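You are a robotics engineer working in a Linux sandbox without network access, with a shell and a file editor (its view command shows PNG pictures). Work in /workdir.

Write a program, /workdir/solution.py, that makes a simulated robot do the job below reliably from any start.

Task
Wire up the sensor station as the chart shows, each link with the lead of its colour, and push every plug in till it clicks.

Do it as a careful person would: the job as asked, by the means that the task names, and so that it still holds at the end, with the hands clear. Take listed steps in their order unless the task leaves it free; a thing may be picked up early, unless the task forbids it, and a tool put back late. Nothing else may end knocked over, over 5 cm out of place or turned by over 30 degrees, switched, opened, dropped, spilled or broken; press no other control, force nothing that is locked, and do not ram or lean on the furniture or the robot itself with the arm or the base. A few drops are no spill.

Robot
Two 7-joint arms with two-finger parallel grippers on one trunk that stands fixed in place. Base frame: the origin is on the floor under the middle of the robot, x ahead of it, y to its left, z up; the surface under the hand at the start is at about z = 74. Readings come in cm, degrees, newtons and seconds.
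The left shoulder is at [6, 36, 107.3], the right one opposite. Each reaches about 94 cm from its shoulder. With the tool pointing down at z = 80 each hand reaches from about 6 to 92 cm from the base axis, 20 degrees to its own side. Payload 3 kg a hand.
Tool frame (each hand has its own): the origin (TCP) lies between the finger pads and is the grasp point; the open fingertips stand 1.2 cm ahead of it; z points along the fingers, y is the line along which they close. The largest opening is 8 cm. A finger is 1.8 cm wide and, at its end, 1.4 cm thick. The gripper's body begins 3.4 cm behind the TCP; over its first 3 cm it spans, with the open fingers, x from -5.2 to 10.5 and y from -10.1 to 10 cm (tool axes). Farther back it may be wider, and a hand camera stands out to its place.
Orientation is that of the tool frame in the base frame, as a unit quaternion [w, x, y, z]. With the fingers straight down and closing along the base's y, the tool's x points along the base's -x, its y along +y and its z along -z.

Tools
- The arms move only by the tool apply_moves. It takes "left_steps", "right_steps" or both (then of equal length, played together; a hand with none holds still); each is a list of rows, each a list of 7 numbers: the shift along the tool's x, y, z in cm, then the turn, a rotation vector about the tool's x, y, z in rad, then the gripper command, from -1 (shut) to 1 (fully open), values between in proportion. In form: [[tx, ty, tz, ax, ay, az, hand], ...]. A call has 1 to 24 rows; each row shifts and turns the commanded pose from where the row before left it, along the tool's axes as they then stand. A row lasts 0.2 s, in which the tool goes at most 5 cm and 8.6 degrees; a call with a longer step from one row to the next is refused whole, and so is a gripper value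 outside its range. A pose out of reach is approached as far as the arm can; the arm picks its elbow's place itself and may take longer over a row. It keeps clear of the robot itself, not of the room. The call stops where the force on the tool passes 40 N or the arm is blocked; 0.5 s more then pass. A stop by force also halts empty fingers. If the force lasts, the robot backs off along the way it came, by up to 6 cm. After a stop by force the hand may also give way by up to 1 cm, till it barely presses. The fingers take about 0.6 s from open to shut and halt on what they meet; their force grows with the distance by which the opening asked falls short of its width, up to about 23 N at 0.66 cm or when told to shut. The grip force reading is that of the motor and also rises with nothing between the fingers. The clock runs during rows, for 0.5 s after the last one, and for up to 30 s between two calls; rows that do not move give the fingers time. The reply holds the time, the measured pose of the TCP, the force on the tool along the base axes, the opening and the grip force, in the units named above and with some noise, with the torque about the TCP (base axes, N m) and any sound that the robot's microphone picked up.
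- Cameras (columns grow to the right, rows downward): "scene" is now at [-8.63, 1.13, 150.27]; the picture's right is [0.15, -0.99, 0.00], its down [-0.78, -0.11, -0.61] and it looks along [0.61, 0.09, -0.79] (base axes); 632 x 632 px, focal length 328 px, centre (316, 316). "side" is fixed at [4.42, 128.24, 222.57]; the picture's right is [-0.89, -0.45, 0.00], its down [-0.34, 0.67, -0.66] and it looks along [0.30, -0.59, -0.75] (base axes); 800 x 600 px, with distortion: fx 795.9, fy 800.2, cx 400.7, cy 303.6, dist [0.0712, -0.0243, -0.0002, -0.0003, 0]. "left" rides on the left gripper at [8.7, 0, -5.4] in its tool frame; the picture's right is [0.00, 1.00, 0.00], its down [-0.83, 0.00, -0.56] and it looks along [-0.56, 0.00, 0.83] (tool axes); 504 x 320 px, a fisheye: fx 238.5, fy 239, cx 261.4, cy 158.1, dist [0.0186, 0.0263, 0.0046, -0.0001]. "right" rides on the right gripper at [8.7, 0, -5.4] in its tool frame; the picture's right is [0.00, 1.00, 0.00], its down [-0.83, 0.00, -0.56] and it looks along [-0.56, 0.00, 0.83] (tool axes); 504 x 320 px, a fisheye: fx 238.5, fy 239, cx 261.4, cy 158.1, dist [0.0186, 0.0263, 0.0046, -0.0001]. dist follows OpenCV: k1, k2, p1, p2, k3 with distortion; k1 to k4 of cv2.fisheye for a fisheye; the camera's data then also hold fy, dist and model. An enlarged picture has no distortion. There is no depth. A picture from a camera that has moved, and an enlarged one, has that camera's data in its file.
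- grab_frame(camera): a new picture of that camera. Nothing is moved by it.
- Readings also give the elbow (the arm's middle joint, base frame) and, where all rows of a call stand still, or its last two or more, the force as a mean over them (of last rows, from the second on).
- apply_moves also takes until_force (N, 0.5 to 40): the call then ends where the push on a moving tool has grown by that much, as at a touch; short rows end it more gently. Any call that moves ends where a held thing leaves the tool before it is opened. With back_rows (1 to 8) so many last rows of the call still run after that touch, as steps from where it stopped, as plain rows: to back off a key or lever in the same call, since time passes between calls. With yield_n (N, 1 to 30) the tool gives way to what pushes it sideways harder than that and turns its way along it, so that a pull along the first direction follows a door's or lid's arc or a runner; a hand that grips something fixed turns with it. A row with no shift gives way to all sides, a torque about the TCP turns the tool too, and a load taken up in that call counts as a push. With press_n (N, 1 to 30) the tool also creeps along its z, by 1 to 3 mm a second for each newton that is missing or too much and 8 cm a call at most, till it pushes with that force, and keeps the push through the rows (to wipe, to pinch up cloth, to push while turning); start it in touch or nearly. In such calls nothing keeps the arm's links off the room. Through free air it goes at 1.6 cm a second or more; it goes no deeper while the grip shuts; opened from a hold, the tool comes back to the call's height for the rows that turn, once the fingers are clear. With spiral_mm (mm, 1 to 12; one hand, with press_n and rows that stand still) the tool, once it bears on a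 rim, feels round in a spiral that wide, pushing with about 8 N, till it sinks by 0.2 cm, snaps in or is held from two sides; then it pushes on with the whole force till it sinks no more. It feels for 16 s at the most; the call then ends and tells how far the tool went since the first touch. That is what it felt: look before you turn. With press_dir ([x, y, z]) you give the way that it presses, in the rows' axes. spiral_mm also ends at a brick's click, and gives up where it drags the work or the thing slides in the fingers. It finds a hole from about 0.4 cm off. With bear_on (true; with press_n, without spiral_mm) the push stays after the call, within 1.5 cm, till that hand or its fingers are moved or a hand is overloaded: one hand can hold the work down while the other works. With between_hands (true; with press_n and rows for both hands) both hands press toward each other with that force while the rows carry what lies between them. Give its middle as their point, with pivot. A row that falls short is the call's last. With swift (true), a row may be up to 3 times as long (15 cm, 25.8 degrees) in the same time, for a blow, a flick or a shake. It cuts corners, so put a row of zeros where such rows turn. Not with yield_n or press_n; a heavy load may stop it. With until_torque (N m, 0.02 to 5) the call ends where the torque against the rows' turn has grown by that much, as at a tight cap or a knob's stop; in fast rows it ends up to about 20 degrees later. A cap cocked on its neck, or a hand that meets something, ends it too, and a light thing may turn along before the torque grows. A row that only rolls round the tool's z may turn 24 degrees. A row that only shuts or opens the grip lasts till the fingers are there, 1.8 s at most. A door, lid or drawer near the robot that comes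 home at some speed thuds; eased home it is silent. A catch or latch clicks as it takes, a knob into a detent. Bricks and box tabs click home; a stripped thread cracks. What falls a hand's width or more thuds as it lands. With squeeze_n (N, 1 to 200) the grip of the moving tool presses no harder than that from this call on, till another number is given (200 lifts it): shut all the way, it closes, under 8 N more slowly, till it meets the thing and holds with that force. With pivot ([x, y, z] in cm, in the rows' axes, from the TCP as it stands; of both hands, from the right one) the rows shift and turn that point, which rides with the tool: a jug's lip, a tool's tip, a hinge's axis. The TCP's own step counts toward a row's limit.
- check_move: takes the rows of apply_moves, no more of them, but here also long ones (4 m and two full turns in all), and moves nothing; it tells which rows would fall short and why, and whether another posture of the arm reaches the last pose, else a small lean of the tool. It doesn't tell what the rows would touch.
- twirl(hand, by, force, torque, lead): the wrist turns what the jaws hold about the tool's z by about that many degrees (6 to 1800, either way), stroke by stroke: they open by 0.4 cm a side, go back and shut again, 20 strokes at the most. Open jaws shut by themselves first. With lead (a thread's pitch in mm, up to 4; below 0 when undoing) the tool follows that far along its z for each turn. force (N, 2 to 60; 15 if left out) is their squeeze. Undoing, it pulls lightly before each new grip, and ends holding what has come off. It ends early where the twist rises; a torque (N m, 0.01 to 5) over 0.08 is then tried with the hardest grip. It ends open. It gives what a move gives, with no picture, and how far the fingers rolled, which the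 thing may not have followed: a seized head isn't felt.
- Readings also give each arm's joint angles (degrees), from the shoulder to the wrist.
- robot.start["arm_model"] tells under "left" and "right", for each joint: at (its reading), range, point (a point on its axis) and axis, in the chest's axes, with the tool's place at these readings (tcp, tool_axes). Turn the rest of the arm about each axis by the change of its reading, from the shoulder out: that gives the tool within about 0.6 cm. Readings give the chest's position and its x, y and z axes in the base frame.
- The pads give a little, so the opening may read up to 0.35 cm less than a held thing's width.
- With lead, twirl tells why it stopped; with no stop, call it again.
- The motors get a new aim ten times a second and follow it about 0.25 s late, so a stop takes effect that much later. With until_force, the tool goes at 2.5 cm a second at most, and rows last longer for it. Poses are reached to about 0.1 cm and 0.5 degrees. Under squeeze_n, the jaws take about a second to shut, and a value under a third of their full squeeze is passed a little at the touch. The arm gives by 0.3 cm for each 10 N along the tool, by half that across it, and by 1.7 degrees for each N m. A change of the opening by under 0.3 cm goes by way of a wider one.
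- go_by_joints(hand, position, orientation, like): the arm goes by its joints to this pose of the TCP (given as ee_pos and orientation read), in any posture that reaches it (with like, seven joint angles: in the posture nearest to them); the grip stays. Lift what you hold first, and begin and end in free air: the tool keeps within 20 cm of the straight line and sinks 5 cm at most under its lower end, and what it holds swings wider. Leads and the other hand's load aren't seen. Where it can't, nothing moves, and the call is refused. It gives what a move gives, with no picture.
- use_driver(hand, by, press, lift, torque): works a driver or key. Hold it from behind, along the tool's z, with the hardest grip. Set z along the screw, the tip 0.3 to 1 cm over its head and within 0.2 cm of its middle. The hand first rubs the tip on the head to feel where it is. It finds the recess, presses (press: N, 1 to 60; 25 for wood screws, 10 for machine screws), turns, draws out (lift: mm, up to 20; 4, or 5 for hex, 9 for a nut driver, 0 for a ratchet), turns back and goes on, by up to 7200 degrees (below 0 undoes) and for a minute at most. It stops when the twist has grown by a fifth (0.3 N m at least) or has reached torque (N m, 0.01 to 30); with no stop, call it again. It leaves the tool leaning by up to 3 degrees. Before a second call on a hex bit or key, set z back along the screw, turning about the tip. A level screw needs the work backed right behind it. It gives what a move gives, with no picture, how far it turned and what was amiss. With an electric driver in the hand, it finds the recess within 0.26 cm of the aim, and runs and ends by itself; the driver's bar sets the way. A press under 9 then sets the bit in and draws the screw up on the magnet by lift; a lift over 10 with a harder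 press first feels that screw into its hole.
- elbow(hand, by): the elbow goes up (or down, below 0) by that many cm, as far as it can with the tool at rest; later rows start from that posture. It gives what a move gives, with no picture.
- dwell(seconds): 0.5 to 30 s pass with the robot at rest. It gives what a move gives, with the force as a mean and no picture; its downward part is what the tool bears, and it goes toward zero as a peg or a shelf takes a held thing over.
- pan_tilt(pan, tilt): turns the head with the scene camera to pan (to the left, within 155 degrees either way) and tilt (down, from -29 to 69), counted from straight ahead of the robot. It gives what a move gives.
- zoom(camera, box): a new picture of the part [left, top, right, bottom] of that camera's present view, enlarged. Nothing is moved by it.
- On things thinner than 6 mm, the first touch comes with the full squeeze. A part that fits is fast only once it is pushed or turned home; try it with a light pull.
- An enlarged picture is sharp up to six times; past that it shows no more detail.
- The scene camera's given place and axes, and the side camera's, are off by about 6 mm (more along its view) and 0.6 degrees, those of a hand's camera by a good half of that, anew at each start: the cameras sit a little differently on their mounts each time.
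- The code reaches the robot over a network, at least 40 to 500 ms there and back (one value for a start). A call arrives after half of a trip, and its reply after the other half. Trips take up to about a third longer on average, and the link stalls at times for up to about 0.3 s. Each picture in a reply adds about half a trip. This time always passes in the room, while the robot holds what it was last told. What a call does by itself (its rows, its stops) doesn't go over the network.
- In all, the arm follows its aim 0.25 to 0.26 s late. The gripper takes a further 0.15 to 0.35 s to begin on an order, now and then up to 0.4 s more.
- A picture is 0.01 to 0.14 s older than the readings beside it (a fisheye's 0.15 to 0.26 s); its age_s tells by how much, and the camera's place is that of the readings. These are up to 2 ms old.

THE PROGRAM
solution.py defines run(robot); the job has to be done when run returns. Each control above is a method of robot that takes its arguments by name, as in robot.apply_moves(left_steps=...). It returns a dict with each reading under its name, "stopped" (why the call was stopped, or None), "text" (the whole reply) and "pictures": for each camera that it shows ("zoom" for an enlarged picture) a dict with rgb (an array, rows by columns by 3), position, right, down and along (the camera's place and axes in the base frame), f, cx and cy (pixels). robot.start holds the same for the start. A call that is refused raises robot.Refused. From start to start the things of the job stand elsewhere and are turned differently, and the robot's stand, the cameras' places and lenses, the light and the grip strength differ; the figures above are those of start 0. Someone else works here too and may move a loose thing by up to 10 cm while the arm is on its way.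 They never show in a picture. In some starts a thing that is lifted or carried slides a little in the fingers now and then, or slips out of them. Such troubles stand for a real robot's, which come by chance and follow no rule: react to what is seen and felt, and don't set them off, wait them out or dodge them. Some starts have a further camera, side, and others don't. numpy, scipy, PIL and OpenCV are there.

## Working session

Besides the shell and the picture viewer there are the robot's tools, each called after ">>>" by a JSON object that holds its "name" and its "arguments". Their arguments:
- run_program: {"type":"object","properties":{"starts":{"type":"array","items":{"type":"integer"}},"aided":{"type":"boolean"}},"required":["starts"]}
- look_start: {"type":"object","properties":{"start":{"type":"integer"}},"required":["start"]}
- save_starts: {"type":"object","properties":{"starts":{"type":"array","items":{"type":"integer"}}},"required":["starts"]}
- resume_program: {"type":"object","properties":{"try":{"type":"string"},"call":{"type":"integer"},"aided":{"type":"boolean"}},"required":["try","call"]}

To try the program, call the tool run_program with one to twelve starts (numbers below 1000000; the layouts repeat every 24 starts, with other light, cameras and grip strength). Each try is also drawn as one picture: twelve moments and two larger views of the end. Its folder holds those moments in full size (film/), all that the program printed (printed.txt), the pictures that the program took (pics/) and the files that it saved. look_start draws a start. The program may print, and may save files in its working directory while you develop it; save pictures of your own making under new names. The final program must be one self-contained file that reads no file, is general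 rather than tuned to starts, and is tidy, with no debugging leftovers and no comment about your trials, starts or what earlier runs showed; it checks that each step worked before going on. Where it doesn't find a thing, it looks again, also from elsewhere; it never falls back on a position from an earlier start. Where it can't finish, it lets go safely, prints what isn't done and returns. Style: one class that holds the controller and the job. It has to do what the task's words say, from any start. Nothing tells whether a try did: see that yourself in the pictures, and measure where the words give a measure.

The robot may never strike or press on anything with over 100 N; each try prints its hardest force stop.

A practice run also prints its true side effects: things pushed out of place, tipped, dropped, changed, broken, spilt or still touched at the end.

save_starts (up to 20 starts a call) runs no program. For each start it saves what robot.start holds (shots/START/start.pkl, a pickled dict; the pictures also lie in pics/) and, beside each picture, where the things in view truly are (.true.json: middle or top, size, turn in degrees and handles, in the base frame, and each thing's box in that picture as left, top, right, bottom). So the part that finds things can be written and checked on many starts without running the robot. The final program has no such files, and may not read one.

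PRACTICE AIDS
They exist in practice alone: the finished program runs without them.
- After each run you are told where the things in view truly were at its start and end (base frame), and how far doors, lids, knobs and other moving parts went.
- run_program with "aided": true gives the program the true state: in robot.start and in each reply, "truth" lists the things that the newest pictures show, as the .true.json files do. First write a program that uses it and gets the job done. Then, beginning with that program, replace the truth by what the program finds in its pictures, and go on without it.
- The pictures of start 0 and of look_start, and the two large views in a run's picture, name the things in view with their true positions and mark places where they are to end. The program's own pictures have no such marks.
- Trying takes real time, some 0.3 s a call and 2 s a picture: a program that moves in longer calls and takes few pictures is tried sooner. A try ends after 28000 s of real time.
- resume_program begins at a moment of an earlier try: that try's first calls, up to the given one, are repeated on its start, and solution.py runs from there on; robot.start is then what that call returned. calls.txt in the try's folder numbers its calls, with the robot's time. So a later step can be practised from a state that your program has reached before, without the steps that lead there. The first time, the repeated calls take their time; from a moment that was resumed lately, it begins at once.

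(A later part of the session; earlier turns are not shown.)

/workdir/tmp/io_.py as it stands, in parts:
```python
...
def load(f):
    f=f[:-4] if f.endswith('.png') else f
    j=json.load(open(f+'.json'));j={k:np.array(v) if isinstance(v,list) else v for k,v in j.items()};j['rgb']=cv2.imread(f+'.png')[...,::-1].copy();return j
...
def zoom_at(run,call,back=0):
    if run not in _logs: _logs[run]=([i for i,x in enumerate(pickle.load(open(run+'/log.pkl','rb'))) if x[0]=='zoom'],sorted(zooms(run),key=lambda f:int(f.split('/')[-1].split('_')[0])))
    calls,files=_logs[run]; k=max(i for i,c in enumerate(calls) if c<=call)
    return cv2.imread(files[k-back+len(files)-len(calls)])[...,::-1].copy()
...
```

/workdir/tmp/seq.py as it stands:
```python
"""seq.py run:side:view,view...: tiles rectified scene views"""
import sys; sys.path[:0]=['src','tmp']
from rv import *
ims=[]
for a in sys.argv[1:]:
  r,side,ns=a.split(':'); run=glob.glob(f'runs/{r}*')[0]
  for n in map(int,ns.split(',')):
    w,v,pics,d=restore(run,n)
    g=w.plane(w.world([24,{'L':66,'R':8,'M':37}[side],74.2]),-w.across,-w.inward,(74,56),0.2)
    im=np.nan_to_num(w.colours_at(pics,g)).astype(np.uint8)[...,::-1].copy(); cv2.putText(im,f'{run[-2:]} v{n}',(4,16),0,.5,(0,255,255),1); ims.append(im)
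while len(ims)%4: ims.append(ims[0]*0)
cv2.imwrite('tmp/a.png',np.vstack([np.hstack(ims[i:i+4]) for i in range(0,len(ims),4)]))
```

>>> {"name": "run_program", "arguments": {"starts": [1,2,6,8,10,11,13,22,4,9,12,14], "aided": true}}

```text
start 1: the program ran to its end; ended at 600 s after 184 calls; force stops 0; side effects: none; picture: runs/023_start1/film.png
truly, at the start (base frame, cm): orange lead middle [58.2, 46.6, 74.3]; orange plug middle [71.8, 48.6, 74.7], turned 89.0 degrees; orange plug middle [71.8, 44.2, 74.7], turned 89.0 degrees; grey lead middle [79.6, 29.3, 74.3]; grey plug middle [92.1, 33.5, 74.7], turned 111.0 degrees; grey plug middle [93.6, 29.3, 74.7], turned 111.0 degrees; purple lead middle [58.4, -36.4, 74.3]; purple plug middle [71.6, -32.3, 74.7], turned 98.0 degrees; purple plug middle [72.2, -36.7, 74.7], turned 98.0 degrees; green lead middle [67.5, -49.0, 74.3]; green plug middle [79.5, -42.3, 74.7], turned 110.0 degrees; green plug middle [81.0, -46.4, 74.7], turned 110.0 degrees; wiring chart middle [94.4, 0.0, 95.3], turned -90.0 degrees
truly, at the end (base frame, cm): orange lead middle [66.3, 43.5, 74.5]; orange plug middle [84.5, 55.4, 74.8], turned 116.0 degrees; orange plug middle [68.2, 28.4, 75.0], turned 102.0 degrees; grey lead middle [79.6, 29.3, 74.3]; grey plug middle [92.1, 33.4, 74.8], turned 111.0 degrees; grey plug middle [93.6, 29.3, 74.8], turned 111.0 degrees; purple lead middle [58.4, -36.4, 74.3]; purple plug middle [71.6, -32.3, 74.7], turned 98.0 degrees; purple plug middle [72.2, -36.7, 74.7], turned 98.0 degrees; green lead middle [67.5, -49.0, 74.3]; green plug middle [79.5, -42.3, 74.7], turned 110.0 degrees; green plug middle [81.0, -46.4, 74.7], turned 110.0 degrees
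24 (np.True_, 'orange')

start 2: the program ran to its end; ended at 679 s after 246 calls; force stops 0; side effects: io orange b is still touched; picture: runs/023_start2/film.png
truly, at the start (base frame, cm): orange lead middle [61.1, 67.5, 74.3]; orange plug middle [73.6, 61.7, 74.7], turned 56.0 degrees; orange plug middle [71.1, 58.0, 74.7], turned 56.0 degrees; grey lead middle [76.5, 47.1, 74.3]; grey plug middle [88.4, 54.1, 74.7], turned 111.0 degrees; grey plug middle [90.0, 50.0, 74.7], turned 111.0 degrees; purple lead middle [61.3, -9.8, 74.3]; purple plug middle [74.5, -13.6, 74.7], turned 65.0 degrees; purple plug middle [72.6, -17.6, 74.7], turned 65.0 degrees; green lead middle [78.0, -25.5, 74.3]; green plug middle [91.0, -21.1, 74.7], turned 99.0 degrees; green plug middle [91.7, -25.5, 74.7], turned 99.0 degrees
truly, at the end (base frame, cm): orange lead middle [81.3, 68.4, 103.1]; orange plug middle [81.2, 69.8, 78.8], turned -85.0 degrees; orange plug middle [87.4, 69.7, 125.1], turned 90.0 degrees; grey lead middle [76.5, 47.1, 74.3]; grey plug middle [88.4, 54.1, 74.7], turned 111.0 degrees; grey plug middle [90.0, 50.0, 74.7], turned 111.0 degrees; purple lead middle [61.3, -9.8, 74.3]; purple plug middle [74.5, -13.6, 74.7], turned 65.0 degrees; purple plug middle [72.6, -17.6, 74.7], turned 65.0 degrees; green lead middle [78.0, -25.5, 74.3]; green plug middle [91.0, -21.1, 74.7], turned 99.0 degrees; green plug middle [91.7, -25.5, 74.7], turned 99.0 degrees
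35 (np.True_, 'orange')

start 6: the program ran to its end; ended at 773 s after 247 calls; force stops 0; side effects: io orange b is still touched; picture: runs/023_start6/film.png
truly, at the start (base frame, cm): orange lead middle [57.8, 57.8, 74.3]; orange plug middle [71.6, 58.1, 74.7], turned 82.0 degrees; orange plug middle [71.0, 53.7, 74.7], turned 82.0 degrees; grey lead middle [73.4, 42.3, 74.3]; grey plug middle [86.3, 47.0, 74.7], turned 101.0 degrees; grey plug middle [87.1, 42.7, 74.7], turned 101.0 degrees; purple lead middle [69.1, -19.6, 74.3]; purple plug middle [82.9, -20.4, 74.7], turned 74.0 degrees; purple plug middle [81.7, -24.6, 74.7], turned 73.0 degrees; green lead middle [70.4, -33.6, 74.3]; green plug middle [83.9, -31.1, 74.7], turned 91.0 degrees; green plug middle [84.0, -35.5, 74.7], turned 91.0 degrees
truly, at the end (base frame, cm): orange lead middle [60.7, 49.5, 74.6]; orange plug middle [77.1, 65.2, 74.8], turned 131.0 degrees; orange plug middle [62.4, 33.3, 76.5], turned 89.0 degrees; grey lead middle [73.4, 42.3, 74.3]; grey plug middle [86.3, 47.0, 74.7], turned 101.0 degrees; grey plug middle [87.1, 42.7, 74.7], turned 101.0 degrees; purple lead middle [69.1, -19.6, 74.3]; purple plug middle [82.9, -20.4, 74.7], turned 74.0 degrees; purple plug middle [81.7, -24.6, 74.7], turned 73.0 degrees; green lead middle [70.4, -33.6, 74.3]; green plug middle [83.9, -31.1, 74.7], turned 91.0 degrees; green plug middle [84.0, -35.5, 74.7], turned 91.0 degrees; wiring chart middle [94.5, 10.4, 95.3], turned -88.0 degrees
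35 (np.True_, 'orange')

start 8: the program ran to its end; ended at 801 s after 246 calls; force stops 0; side effects: io green a is still touched; picture: runs/023_start8/film.png
truly, at the start (base frame, cm): orange lead middle [77.6, 43.2, 74.3]; orange plug middle [91.0, 41.4, 74.7], turned 77.0 degrees; orange plug middle [90.0, 37.1, 74.7], turned 77.0 degrees; grey lead middle [53.8, 43.7, 74.2]; grey plug middle [67.4, 42.1, 74.7], turned 75.0 degrees; grey plug middle [66.2, 37.9, 74.7], turned 75.0 degrees; purple lead middle [73.7, -19.1, 74.3]; purple plug middle [87.6, -18.3, 74.7], turned 77.0 degrees; purple plug middle [86.6, -22.7, 74.7], turned 77.0 degrees; green lead middle [67.5, -29.6, 74.3]; green plug middle [80.1, -35.1, 74.7], turned 57.0 degrees; green plug middle [77.7, -38.8, 74.7], turned 57.0 degrees
truly, at the end (base frame, cm): orange lead middle [77.6, 43.2, 74.3]; orange plug middle [91.0, 41.4, 74.7], turned 77.0 degrees; orange plug middle [90.0, 37.1, 74.7], turned 77.0 degrees; grey lead middle [53.8, 43.7, 74.2]; grey plug middle [67.4, 42.1, 74.7], turned 75.0 degrees; grey plug middle [66.2, 37.9, 74.7], turned 75.0 degrees; purple lead middle [73.7, -19.0, 74.3]; purple plug middle [87.6, -18.4, 74.8], turned 77.0 degrees; purple plug middle [86.6, -22.7, 74.8], turned 77.0 degrees; green lead middle [63.5, -30.6, 74.6]; green plug middle [62.4, -13.3, 76.8], turned 90.0 degrees; green plug middle [79.3, -47.7, 74.8], turned 39.0 degrees; wiring chart middle [94.4, 10.0, 95.3], turned -90.0 degrees
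35 (np.True_, 'green')

start 10: the program ran to its end; ended at 667 s after 191 calls; force stops 0; side effects: io green a on the floor; io green b on the floor; picture: runs/023_start10/film.png
truly, at the start (base frame, cm): orange lead middle [58.6, 53.3, 74.3]; orange plug middle [72.4, 53.6, 74.7], turned 82.0 degrees; orange plug middle [71.7, 49.3, 74.7], turned 82.0 degrees; grey lead middle [75.8, 40.7, 74.3]; grey plug middle [88.4, 45.7, 74.7], turned 107.0 degrees; grey plug middle [89.7, 41.5, 74.7], turned 107.0 degrees; purple lead middle [80.4, -14.1, 77.4]; purple plug middle [90.3, -21.2, 74.7], turned 56.0 degrees; purple plug middle [87.8, -24.9, 74.7], turned 56.0 degrees; green lead middle [59.8, -28.5, 74.3]; green plug middle [72.5, -33.6, 74.7], turned 59.0 degrees; green plug middle [70.3, -37.4, 74.7], turned 59.0 degrees; wiring chart middle [95.0, 9.4, 95.3], turned -89.0 degrees
truly, at the end (base frame, cm): orange lead middle [58.6, 53.3, 74.3]; orange plug middle [72.4, 53.6, 74.7], turned 82.0 degrees; orange plug middle [71.7, 49.3, 74.7], turned 82.0 degrees; grey lead middle [75.8, 40.7, 74.3]; grey plug middle [88.4, 45.7, 74.7], turned 107.0 degrees; grey plug middle [89.7, 41.5, 74.7], turned 107.0 degrees; purple lead middle [80.4, -14.1, 77.4]; purple plug middle [90.3, -21.2, 74.7], turned 56.0 degrees; purple plug middle [87.8, -24.9, 74.7], turned 56.0 degrees; green lead middle [87.6, -55.1, 1.1]; green plug middle [90.6, -64.7, 0.8], turned -44.0 degrees; green plug middle [97.6, -63.9, 0.8], turned 56.0 degrees
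25 (np.True_, 'green')

start 11: the program ran to its end; ended at 708 s after 248 calls; force stops 0; side effects: io green a is still touched; picture: runs/023_start11/film.png
truly, at the start (base frame, cm): orange lead middle [78.8, 41.1, 74.3]; orange plug middle [90.0, 42.4, 74.7], turned 118.0 degrees; orange plug middle [92.1, 38.5, 74.7], turned 118.0 degrees; grey lead middle [60.5, 40.7, 74.3]; grey plug middle [74.2, 40.1, 74.7], turned 78.0 degrees; grey plug middle [73.3, 35.8, 74.7], turned 78.0 degrees; purple lead middle [59.9, -29.2, 74.3]; purple plug middle [72.9, -24.9, 74.7], turned 99.0 degrees; purple plug middle [73.6, -29.2, 74.7], turned 99.0 degrees; green lead middle [56.6, -44.2, 74.3]; green plug middle [69.8, -40.6, 74.7], turned 96.0 degrees; green plug middle [70.3, -44.9, 74.7], turned 96.0 degrees; wiring chart middle [94.4, 5.5, 95.3], turned -89.0 degrees
truly, at the end (base frame, cm): orange lead middle [78.8, 41.1, 74.3]; orange plug middle [90.0, 42.4, 74.7], turned 118.0 degrees; orange plug middle [92.1, 38.5, 74.7], turned 118.0 degrees; grey lead middle [60.5, 40.7, 74.3]; grey plug middle [74.2, 40.1, 74.7], turned 78.0 degrees; grey plug middle [73.3, 35.8, 74.7], turned 78.0 degrees; purple lead middle [59.7, -29.4, 74.3]; purple plug middle [72.9, -24.9, 74.8], turned 100.0 degrees; purple plug middle [73.1, -28.8, 74.8], turned 102.0 degrees; green lead middle [59.3, -33.6, 74.9]; green plug middle [62.4, -18.4, 76.9], turned 90.0 degrees; green plug middle [75.5, -48.2, 74.8], turned 50.0 degrees; wiring chart middle [94.4, 5.5, 95.3], turned -89.0 degrees
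35 (np.True_, 'green')

start 13: the program ran to its end; ended at 51 s after 35 calls; force stops 0; side effects: none; picture: runs/023_start13/film.png
truly, at the start (base frame, cm): orange lead middle [76.1, 55.7, 74.3]; orange plug middle [87.9, 60.2, 74.7], turned 118.0 degrees; orange plug middle [90.0, 56.2, 74.7], turned 118.0 degrees; grey lead middle [66.2, 50.6, 74.3]; grey plug middle [79.9, 50.0, 74.7], turned 78.0 degrees; grey plug middle [79.0, 45.7, 74.7], turned 78.0 degrees; purple lead middle [57.2, -14.5, 74.3]; purple plug middle [70.7, -11.8, 74.7], turned 91.0 degrees; purple plug middle [70.8, -16.1, 74.7], turned 92.0 degrees; green lead middle [76.2, -18.8, 74.3]; green plug middle [90.1, -17.5, 74.7], turned 68.0 degrees; green plug middle [88.4, -21.6, 74.7], turned 68.0 degrees
truly, at the end (base frame, cm): orange lead middle [76.1, 55.7, 74.3]; orange plug middle [87.9, 60.2, 74.7], turned 118.0 degrees; orange plug middle [90.0, 56.2, 74.7], turned 118.0 degrees; grey lead middle [66.2, 50.6, 74.3]; grey plug middle [79.9, 50.0, 74.7], turned 78.0 degrees; grey plug middle [79.0, 45.7, 74.7], turned 78.0 degrees; purple lead middle [57.2, -14.5, 74.3]; purple plug middle [70.7, -11.8, 74.7], turned 91.0 degrees; purple plug middle [70.8, -16.1, 74.7], turned 92.0 degrees; green lead middle [76.2, -18.8, 74.3]; green plug middle [90.1, -17.5, 74.7], turned 68.0 degrees; green plug middle [88.4, -21.6, 74.7], turned 68.0 degrees
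Traceback (most recent call last):
  File "solution.py", line 1332, in run
    _,index,hand,plug,inner=min(best,key=lambda x:x[0]); col=colour_of(w,index); sg=SIDE[hand]
                            ~~~^^^^^^^^^^^^^^^^^^^^^^^^
ValueError: min() iterable argument is empty

0 []

start 22: the program ran to its end; ended at 354 s after 119 calls; force stops 0; side effects: none; picture: runs/023_start22/film.png
truly, at the start (base frame, cm): orange lead middle [75.1, 54.6, 74.3]; orange plug middle [88.7, 52.9, 74.7], turned 73.0 degrees; orange plug middle [87.4, 48.7, 74.7], turned 73.0 degrees; grey lead middle [60.9, 37.2, 74.3]; grey plug middle [72.8, 44.3, 74.7], turned 112.0 degrees; grey plug middle [74.4, 40.1, 74.7], turned 112.0 degrees; purple lead middle [67.8, -18.7, 74.3]; purple plug middle [81.6, -19.9, 74.7], turned 77.0 degrees; purple plug middle [80.5, -24.1, 74.7], turned 75.0 degrees; green lead middle [80.2, -34.7, 74.3]; green plug middle [92.7, -29.1, 74.7], turned 104.0 degrees; green plug middle [93.8, -33.4, 74.7], turned 104.0 degrees; wiring chart middle [94.4, 10.0, 95.3], turned -90.0 degrees
truly, at the end (base frame, cm): orange lead middle [65.6, 51.9, 74.4]; orange plug middle [82.5, 67.6, 74.8], turned 138.0 degrees; orange plug middle [62.6, 32.3, 74.8], turned 60.0 degrees; grey lead middle [60.8, 37.1, 74.3]; grey plug middle [72.8, 44.2, 74.8], turned 112.0 degrees; grey plug middle [74.2, 40.1, 74.8], turned 112.0 degrees; purple lead middle [67.8, -18.7, 74.3]; purple plug middle [81.6, -19.9, 74.7], turned 77.0 degrees; purple plug middle [80.5, -24.1, 74.7], turned 75.0 degrees; green lead middle [80.2, -34.7, 74.3]; green plug middle [92.7, -29.1, 74.7], turned 104.0 degrees; green plug middle [93.8, -33.4, 74.7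], turned 104.0 degrees
12 (np.True_, 'orange')

start 4: the program ran to its end; ended at 632 s after 200 calls; force stops 0; side effects: none; picture: runs/023_start4/film.png
truly, at the start (base frame, cm): orange lead middle [61.0, 59.8, 74.3]; orange plug middle [73.7, 54.5, 74.7], turned 58.0 degrees; orange plug middle [71.3, 50.8, 74.7], turned 58.0 degrees; grey lead middle [66.9, 34.4, 74.3]; grey plug middle [80.1, 38.3, 74.7], turned 97.0 degrees; grey plug middle [80.7, 33.9, 74.7], turned 97.0 degrees; purple lead middle [76.8, -28.2, 74.3]; purple plug middle [90.1, -24.7, 74.7], turned 95.0 degrees; purple plug middle [90.5, -29.1, 74.7], turned 95.0 degrees; green lead middle [64.5, -41.3, 74.3]; green plug middle [76.5, -34.6, 74.7], turned 110.0 degrees; green plug middle [78.0, -38.8, 74.7], turned 110.0 degrees; wiring chart middle [94.6, 5.3, 95.3], turned -90.0 degrees
truly, at the end (base frame, cm): orange lead middle [75.8, 63.5, 74.3]; orange plug middle [86.5, 57.2, 74.8], turned 92.0 degrees; orange plug middle [85.7, 54.9, 74.8], turned 67.0 degrees; grey lead middle [66.8, 34.6, 74.3]; grey plug middle [80.3, 37.9, 74.8], turned 98.0 degrees; grey plug middle [80.2, 33.8, 74.8], turned 96.0 degrees; purple lead middle [76.8, -28.2, 74.3]; purple plug middle [90.1, -24.7, 74.7], turned 95.0 degrees; purple plug middle [90.5, -29.1, 74.7], turned 95.0 degrees; green lead middle [64.5, -41.3, 74.3]; green plug middle [76.5, -34.6, 74.7], turned 110.0 degrees; green plug middle [78.0, -38.8, 74.7], turned 110.0 degrees
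27 (np.False_, 'orange')

start 9: the program ran to its end; ended at 537 s after 178 calls; force stops 0; side effects: none; picture: runs/023_start9/film.png
truly, at the start (base frame, cm): orange lead middle [60.8, 55.9, 74.3]; orange plug middle [74.6, 55.0, 74.7], turned 77.0 degrees; orange plug middle [73.6, 50.7, 74.7], turned 77.0 degrees; grey lead middle [72.7, 46.4, 74.3]; grey plug middle [86.2, 43.4, 74.7], turned 64.0 degrees; grey plug middle [84.3, 39.4, 74.7], turned 64.0 degrees; purple lead middle [78.3, -20.9, 74.3]; purple plug middle [92.0, -21.9, 74.7], turned 77.0 degrees; purple plug middle [91.0, -26.2, 74.7], turned 77.0 degrees; green lead middle [62.9, -37.7, 74.3]; green plug middle [75.1, -31.5, 74.7], turned 107.0 degrees; green plug middle [76.5, -35.7, 74.7], turned 107.0 degrees; wiring chart middle [95.1, 10.6, 95.3], turned -89.0 degrees
truly, at the end (base frame, cm): orange lead middle [60.8, 55.9, 74.3]; orange plug middle [74.6, 55.0, 74.7], turned 77.0 degrees; orange plug middle [73.6, 50.7, 74.7], turned 77.0 degrees; grey lead middle [72.7, 46.4, 74.3]; grey plug middle [86.2, 43.4, 74.7], turned 64.0 degrees; grey plug middle [84.3, 39.4, 74.7], turned 64.0 degrees; purple lead middle [78.3, -20.9, 74.3]; purple plug middle [92.0, -21.9, 74.7], turned 77.0 degrees; purple plug middle [90.9, -26.2, 74.7], turned 75.0 degrees; green lead middle [70.7, -32.7, 74.4]; green plug middle [80.2, -45.7, 74.8], turned -132.0 degrees; green plug middle [84.0, -25.2, 75.0], turned -45.0 degrees
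23 (np.False_, 'green')

start 12: the program ran to its end; ended at 726 s after 248 calls; force stops 0; side effects: io orange a is still touched; picture: runs/023_start12/film.png
truly, at the start (base frame, cm): orange lead middle [60.5, 50.4, 74.3]; orange plug middle [71.5, 58.7, 74.7], turned 118.0 degrees; orange plug middle [73.6, 54.8, 74.7], turned 118.0 degrees; grey lead middle [57.9, 35.7, 74.3]; grey plug middle [70.3, 41.6, 74.7], turned 107.0 degrees; grey plug middle [71.6, 37.4, 74.7], turned 106.0 degrees; purple lead middle [61.1, -19.2, 74.3]; purple plug middle [74.5, -22.4, 74.7], turned 67.0 degrees; purple plug middle [72.8, -26.5, 74.7], turned 67.0 degrees; green lead middle [72.5, -42.0, 74.3]; green plug middle [82.5, -32.6, 74.7], turned 124.0 degrees; green plug middle [85.0, -36.3, 74.7], turned 124.0 degrees; wiring chart middle [94.8, 10.1, 95.3], turned -91.0 degrees
truly, at the end (base frame, cm): orange lead middle [61.7, 49.6, 75.1]; orange plug middle [62.2, 33.2, 76.4], turned 90.0 degrees; orange plug middle [78.8, 64.2, 74.8], turned -59.0 degrees; grey lead middle [58.2, 35.5, 74.3]; grey plug middle [71.2, 38.6, 74.8], turned 94.0 degrees; grey plug middle [71.8, 36.9, 74.7], turned 96.0 degrees; purple lead middle [61.1, -19.2, 74.3]; purple plug middle [74.5, -22.4, 74.7], turned 67.0 degrees; purple plug middle [72.8, -26.5, 74.7], turned 67.0 degrees; green lead middle [72.5, -42.0, 74.3]; green plug middle [82.5, -32.6, 74.7], turned 124.0 degrees; green plug middle [85.0, -36.3, 74.7], turned 124.0 degrees; wiring chart middle [94.8, 10.1, 95.3], turned -91.0 degrees
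35 (np.False_, 'orange')

start 14: the program ran to its end; ended at 758 s after 245 calls; force stops 0; side effects: io orange a is still touched; picture: runs/023_start14/film.png
truly, at the start (base frame, cm): orange lead middle [63.0, 57.4, 74.3]; orange plug middle [76.5, 60.1, 74.7], turned 92.0 degrees; orange plug middle [76.7, 55.7, 74.7], turned 92.0 degrees; grey lead middle [78.9, 41.4, 74.3]; grey plug middle [92.6, 43.0, 74.7], turned 87.0 degrees; grey plug middle [92.3, 38.5, 74.7], turned 87.0 degrees; purple lead middle [78.9, -18.0, 76.0]; purple plug middle [91.3, -13.1, 74.7], turned 96.0 degrees; purple plug middle [91.8, -17.5, 74.7], turned 96.0 degrees; green lead middle [60.5, -29.1, 74.3]; green plug middle [73.1, -34.5, 74.7], turned 58.0 degrees; green plug middle [70.8, -38.2, 74.7], turned 58.0 degrees
truly, at the end (base frame, cm): orange lead middle [55.2, 42.0, 74.6]; orange plug middle [62.6, 32.8, 76.8], turned 90.0 degrees; orange plug middle [68.6, 50.6, 74.8], turned 121.0 degrees; grey lead middle [78.9, 41.4, 74.3]; grey plug middle [92.6, 43.0, 74.7], turned 87.0 degrees; grey plug middle [92.3, 38.5, 74.7], turned 87.0 degrees; purple lead middle [78.9, -18.0, 76.0]; green lead middle [60.5, -29.1, 74.3]; green plug middle [73.1, -34.5, 74.7], turned 58.0 degrees; green plug middle [70.8, -38.2, 74.7], turned 58.0 degrees; wiring chart middle [94.2, 9.0, 95.3], turned -90.0 degrees
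35 (np.False_, 'orange')
```

```bash
cd /workdir; cat > tmp/lays.py <<'EOF'
import pickle,glob,sys,numpy as np,collections
D=collections.defaultdict(list)
for run in sorted(glob.glob(f'runs/{sys.argv[1]}*')):
    o=pickle.load(open(run+'/lays.pkl','rb'))
    for inner,col,sv,name,step,p in o: D[bool(inner),name,step].append([p[0],p[1]-sv,p[2]] if p else [-25,0,-30])
for k in sorted(D):
    a=np.array(D[k]); on=a[a[:,2]>0]; m=np.median(on,0); d=np.linalg.norm((on-m)[:,:2],axis=1)
    print(k,'n',len(a),'off',len(a)-len(on),'median',m[:2].round(),'sd',on.std(0)[:2].round(1),'>8cm',(d>8).sum(),'v<18',(on[:,1]<18).sum())
EOF
python3 tmp/lays.py 023; grep -h "front lift\|heard\|STOP" runs/023*/steps.txt | cut -c1-100 | sort | uniq -c | head -20
```

```text
(False, 'arc', 2.0) n 21 off 0 median [ 6. 28.] sd [3.9 2.8] >8cm 2 v<18 0
(False, 'arc', 4.5) n 20 off 0 median [ 6. 29.] sd [3.  2.9] >8cm 1 v<18 0
(False, 'line', 2.0) n 21 off 0 median [10. 30.] sd [4.2 2.8] >8cm 2 v<18 0
(False, 'line', 4.5) n 20 off 0 median [10. 32.] sd [3.  3.7] >8cm 4 v<18 0
(False, 'steep', 2.0) n 21 off 0 median [12. 30.] sd [3.2 2.5] >8cm 1 v<18 0
(False, 'steep', 4.5) n 17 off 0 median [10. 31.] sd [2.6 2.5] >8cm 0 v<18 0
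(True, 'arc', 2.0) n 35 off 0 median [ 5. 28.] sd [2.7 2.4] >8cm 2 v<18 0
(True, 'arc', 4.5) n 34 off 0 median [ 5. 29.] sd [2.4 3.6] >8cm 4 v<18 0
(True, 'line', 2.0) n 34 off 1 median [ 7. 30.] sd [2.3 3.3] >8cm 2 v<18 0
(True, 'line', 4.5) n 34 off 0 median [ 7. 31.] sd [2.9 2.5] >8cm 1 v<18 0
(True, 'steep', 2.0) n 34 off 5 median [ 7. 31.] sd [2.2 2.4] >8cm 1 v<18 0
(True, 'steep', 4.5) n 30 off 0 median [ 8. 31.] sd [2.7 2.8] >8cm 1 v<18 0
      1     #103 t307 heard: thud
      1     #134 t395 heard: thud
      1     #167 t498 heard: thud
      1     #169 t554 heard: thud
      1     #174 t522 heard: thud
      1     #180 t585 heard: thud
      1     #190 t658 heard: thud, thud
      1     #191 t664 heard: thud, thud, thud
      1     #196 t615 heard: thud
      1     #69 t159 heard: thud
      1     #97 t249 heard: thud
      1    STOP #115 t339 stopped in row 21 (left hand): the held thing left the tool; the commanded pose is
      1    STOP #174 t522 stopped in row 11 (right hand): the held thing left the tool; the commanded pose i
      1    STOP #180 t585 stopped in row 17 (left hand): the held thing left the tool; the commanded pose is
      1    STOP #190 t658 stopped in row 24 (right hand): the held thing left the tool; the commanded pose i
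      1    STOP #196 t615 stopped in row 15 (left hand): the held thing left the tool; the commanded pose is
      1    STOP #198 t539 stopped in row 17 (left hand): the arm was blocked; the commanded pose is now the 
      6 front lift None
```

```bash
cd /workdir && python3 - <<'EOF'
import pickle,glob,numpy as np
from scipy.spatial.transform import Rotation
for run in sorted(glob.glob('runs/023*')):
    log=pickle.load(open(run+'/log.pkl','rb')); o=pickle.load(open(run+'/lays.pkl','rb'))
    if not o: continue
    col=o[0][1]; hand='left' if col in('orange','grey') else 'right'; out=[]; last=None; fl=[]
    for n,kw,r in log:
        if n=='apply_moves': last=r
        if n=='grab_frame' and last and last[hand+'_gripper_width']<2:
            T=r['truth']; T=T['things'] if isinstance(T,dict) else T; pl=np.array(last[hand+'_ee_pos'])
            T=[x for x in T if x['name']==col+' plug']
            h=[x for x in T if np.linalg.norm(x['centre']-pl)<4]
            d=h[0]['centre']-pl if h else None
            out.append(f"{d[0]:.1f}/{d[2]:.1f}/{h[0]['tilt']}" if h else '-')
    print(run[-2:],o[0][0],' '.join(out[::3]),'|',out[-1],last[hand+'_gripper_width'])
    print('     ',' '.join(f'{p[0]:.0f},{p[1]:.0f}' if p else '?' for *_,p in o))
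EOF
```

```text
Traceback (most recent call last):
  File "<stdin>", line 4, in <module>
FileNotFoundError: [Errno 2] No such file or directory: 'runs/023_start1/log.pkl'
```

```bash
cd /workdir && python3 - <<'EOF'
import pickle,glob,numpy as np
for run in sorted(glob.glob('runs/023*')):
    o=pickle.load(open(run+'/lays.pkl','rb'))
    if o: print(run[-2:],o[0][0],' '.join(f'{p[0]:.0f},{p[1]:.0f}' if p else '?' for *_,p in o))
EOF
ls runs/023_start22/pics | tail -8; cat runs/023_start22/steps.txt | cut -c1-150; tail -12 runs/023_start22/calls.txt; cat runs/023_start10/steps.txt | cut -c1-150
```

```text
t1 True 4,51 6,50 7,57 5,50 9,50 7,57 3,52 8,62 9,59 6,54 12,53 10,59 7,53 11,58 -1,68 4,57 16,56 12,59 15,50 12,62 13,60 11,57 12,57 16,55
10 True 2,50 8,56 7,53 2,51 5,49 6,52 3,52 -0,68 -6,67 5,55 11,54 8,61 9,54 12,58 12,58 5,56 11,54 12,58 6,53 13,58 -4,67 10,54 13,56 13,56 9,55
11 True 1,50 7,53 6,53 5,49 4,57 8,53 6,49 5,51 6,51 5,50 6,51 6,53 2,51 8,52 6,52 6,49 6,53 7,50 3,53 8,54 7,54 5,50 6,55 9,50 2,52 8,53 7,53 5,50 6,54 8,53 2,51 7,49 7,55 5,52 7,53
12 False -3,43 5,50 8,54 2,46 11,55 6,52 5,51 10,55 10,54 6,52 8,54 11,52 6,52 8,55 10,54 4,47 10,57 8,52 5,54 10,55 8,55 6,50 14,53 10,55 6,52 8,55 12,54 6,53 11,56 16,49 5,52 8,56 12,53 7,52 11,57
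14 False 3,48 8,51 13,51 6,53 5,46 10,51 1,47 13,52 10,51 6,52 11,54 11,53 10,48 4,48 16,49 1,52 4,48 9,55 7,51 10,53 9,54 6,51 10,56 7,48 6,51 8,52 9,55 7,53 8,55 10,55 6,50 14,55 18,48 7,54 10,56
t2 True 5,47 6,53 5,51 5,48 6,53 7,54 5,48 5,51 6,52 3,46 5,55 8,57 6,48 10,55 6,52 -0,43 9,58 7,54 5,53 6,52 5,50 5,52 8,56 8,54 6,48 7,52 7,55 5,52 9,56 6,54 6,48 7,51 8,53 5,52 7,55
22 True 4,50 8,51 -1,68 13,54 11,55 12,57 9,58 12,56 14,55 10,58 13,57 14,58
t4 False 2,49 9,51 13,52 7,54 6,48 9,48 11,50 6,49 17,48 9,52 6,48 11,54 12,54 18,50 11,52 6,53 15,50 15,55 13,56 22,46 11,56 14,56 11,57 14,55 9,52 13,51 17,52
t6 True 5,48 7,52 6,53 4,46 7,51 6,52 5,50 6,50 8,53 5,49 6,52 7,53 5,49 6,55 8,55 5,50 7,53 7,53 5,50 7,53 7,55 6,48 6,50 7,54 6,50 8,54 8,55 5,48 8,54 9,55 4,48 7,53 8,54 3,47 7,53
t8 True 3,51 6,52 7,52 4,52 6,51 5,51 3,52 5,50 7,53 4,52 6,52 6,53 2,53 5,52 6,55 3,52 5,50 6,51 4,49 5,50 -0,68 7,56 11,57 12,58 8,55 11,56 11,58 6,55 11,58 10,57 5,54 9,59 11,58 7,56 11,58
t9 False 4,49 8,48 12,50 2,46 4,47 9,53 6,49 13,53 19,47 6,51 11,57 11,54 11,51 12,55 12,54 10,56 11,55 11,54 12,54 12,56 13,53 10,56 11,56
126_scene.json
126_scene.png
132_scene.json
132_scene.png
137_scene.json
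137_scene.png
142_scene.json
142_scene.png
   #44 t66 grasp ([86.3 49.0 75.4] -16.18 17.00) -> True at ([86.5 49.0 75.6] -16.13 16.47) w 1.41
   #49 t101 hang_and_lay left 3.60 ([81.7 66.1 128.5] 0.24 45.00) ([61.4 33.0 77.4] 0.24 17.00) -> True at ([61.5 32.8 77.6] 0.31 16.55) w 1.41
    #69 t159 heard: thud
front lift None
   STOP #115 t339 stopped in row 21 (left hand): the held thing left the tool; the commanded pose is now the measured 
108 321.2 s apply_moves
109 324.3 s dwell
110 329.8 s apply_moves
111 329.9 s grab_frame
112 335.3 s apply_moves
113 336.3 s apply_moves
114 339.4 s dwell
115 344.0 s apply_moves
116 344.1 s grab_frame
117 349.5 s apply_moves
118 350.5 s apply_moves
119 353.6 s dwell
   #45 t69 grasp ([71.8 -33.3 75.5] -31.27 17.00) -> True at ([71.7 -33.2 75.4] -30.84 16.91) w 1.37
   #50 t106 hang_and_lay right 3.60 ([82.0 -46.1 128.6] -0.05 45.00) ([61.5 -13.1 77.4] -0.05 17.00) -> True at ([61.4 -13.2 77.4] -0.28 16.44) w 1.38
    #97 t249 heard: thud
front lift None
    #103 t307 heard: thud
front lift None
    #169 t554 heard: thud
front lift None
   STOP #190 t658 stopped in row 24 (right hand): the held thing left the tool; the commanded pose is now the measured
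    #190 t658 heard: thud, thud
    #191 t664 heard: thud, thud, thud
```

```bash
cd /workdir && python3 - <<'EOF'
import sys; sys.path[:0]=['src','tmp']
from io_ import *
run='runs/019_start42'; ims=[]
for n in (2,3,4,5,6,7):
    d=pickle.load(open(f'{run}/held{n:02d}.pkl','rb')); ims.append(cv2.resize(zoom_at(run,d['call'])[...,::-1],(300,300)))
cv2.imwrite('tmp/b.png',np.hstack(ims[:5]))
EOF
python3 tmp/seq.py 019_start42:R:1,3,5,7,9,11,13,15,17,19,21,42; python3 -c "
import cv2,numpy as np
a=cv2.imread('tmp/a.png');b=cv2.imread('tmp/b.png');cv2.imwrite('tmp/a.png',np.vstack([a,b[:,:a.shape[1]]]))"
```

```text
(no output)
```

View /workdir/tmp/a.png

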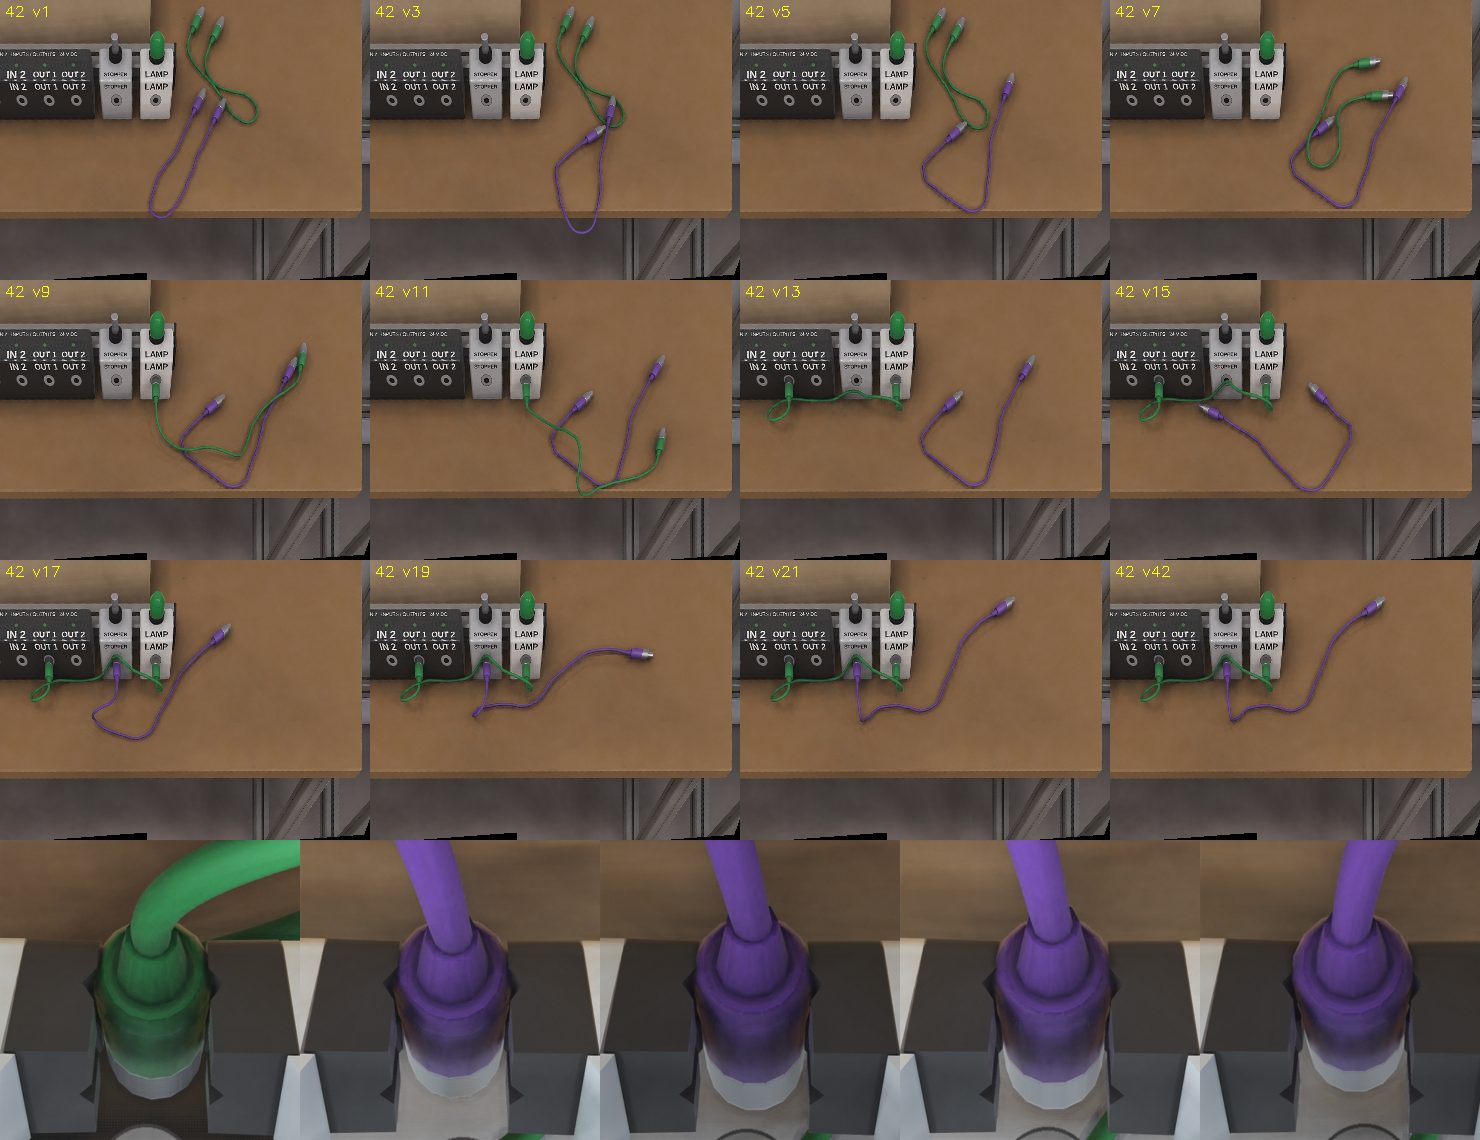

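```bash
cd /workdir && python3 tmp/st.py 019_start{91,53,82,65,51,33,39,32,38} | sed -E 's/^#[0-9]+ //; s/ \([^)]*\) \([^)]*\) g/ g/' | awk '/^==/{printf "\n%s: ",$2; next} {printf "%s; ", $0}' | sed -E 's/PLUG ([0-9]) [LR] \([^)]*\) g1.[0-9]+/P\1/g; s/relay/r/g; s/ P;/;/g' | cut -c1-600
```

```text
019_start91: v1 r 1 L (68 42 -89 28) 28 g0.3; v3 P1; v5 r 1 L (68 51 34 3) 12 g0.37; v7 P1 pitch-4.50; v9 P0; v11 P0; v13 r 2 R (84 -27 30 15) 8 g0.35; v15 P2; v17 P2; v19 r 3 R (89 -33 -8 28) 6 g0.29; v21 P3; v23 P3; 
019_start53: v1 r 0 L (84 51 18 15) 8 g0.34; v3 P0 pitch4.50; v5 P0; v7 r 1 L (56 46 9 3) 24 g0.31; v9 r 1 L (70 52 51 3) 14 g0.35; v11 P1; v13 P1; v15 r 2 R (74 -28 53 3) 10 g0.34; v17 P3; v19 P3; v21 P2; v23 r 2 R (70 -28 1 3) 8 g0.3; v25 P2; 
019_start82: v1 P0; v3 P0; v5 P1; v7 P1; v9 P3; v11 P3; v13 r 2 R (86 -24 2 15) 28 g0.61; v15 r 2 R (67 -24 91 3) 26 g0.33; v17 r 2 R (66 -38 -49 3) 16 g0.34; v19 P2; v21 P2; 
019_start65: v1 P3; v3 P3; v5 r 2 R (62 -18 19 3) 18 g0.39; v7 r 2 R (63 -26 -5 3) 18 g0.33; v9 r 2 R (63 -17 9 3) 18 g0.37; v11 P2; v13 P2; v15 P0; v17 r 0 L (63 71 52 3) 8 g0.35; v19 P0; v21 P1; v23 P1; 
019_start51: v1 P3 pitch-8.00 p! p!; v3 P3; v5 r 1 L (68 45 -84 28) 26 g0.3; v7 r 2 R (70 -16 66 28) 26 g0.36; v9 r 2 R (69 -35 -42 3) 12 g0.38; v11 P2; v13 P2; v15 r 1 L (60 52 52 3) 20 g0.36; v17 P1; v19 r 1 L (70 56 78 3) 6 g0.59; v21 P1; v23 P0; v25 P0; 
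019_start33: v1 P0; v3 P0; v5 r 1 L (74 49 -41 3) 16 g0.37; v7 P1; v9 P1 pitch5.50; v11 P3; v13 P3; v15 r 2 R (87 -25 2 15) 8 g0.32; v17 P2; v19 P2; 
019_start39: v1 r 3 R (86 -32 18 15) 8 g0.36; v3 P3; v5 P3; v7 r 2 R (64 -26 6 3) 8 g0.34; v9 P2; v11 r 2 R (72 -26 119 28) 8 g0.3; v13 r 2 R (71 -31 -90 3) 8 g0.33; v15 P2 pitch10.00; v17 r 0 L (61 52 -2 3) 14 g0.34; v19 P1; v21 P1; v23 P0; v25 P0 pitch7.50; 
019_start32: v1 P1; v3 P1; v5 r 0 L (79 46 -52 28) 16 g0.29; v7 P0; v9 P0 pitch-9.50; v11 P3; v13 P3; v15 r 2 R (71 -22 37 28) 18 g0.26; v17 P2; v19 P2; 
019_start38: v1 P3; v3 P3; v5 r 2 R (73 -20 68 28) 28 g0.26; v7 P2; v9 P2; v11 P0; v13 P0; v15 r 1 L (69 42 -92 15) 28 g0.26; v17 P1; v19 P1; 
```

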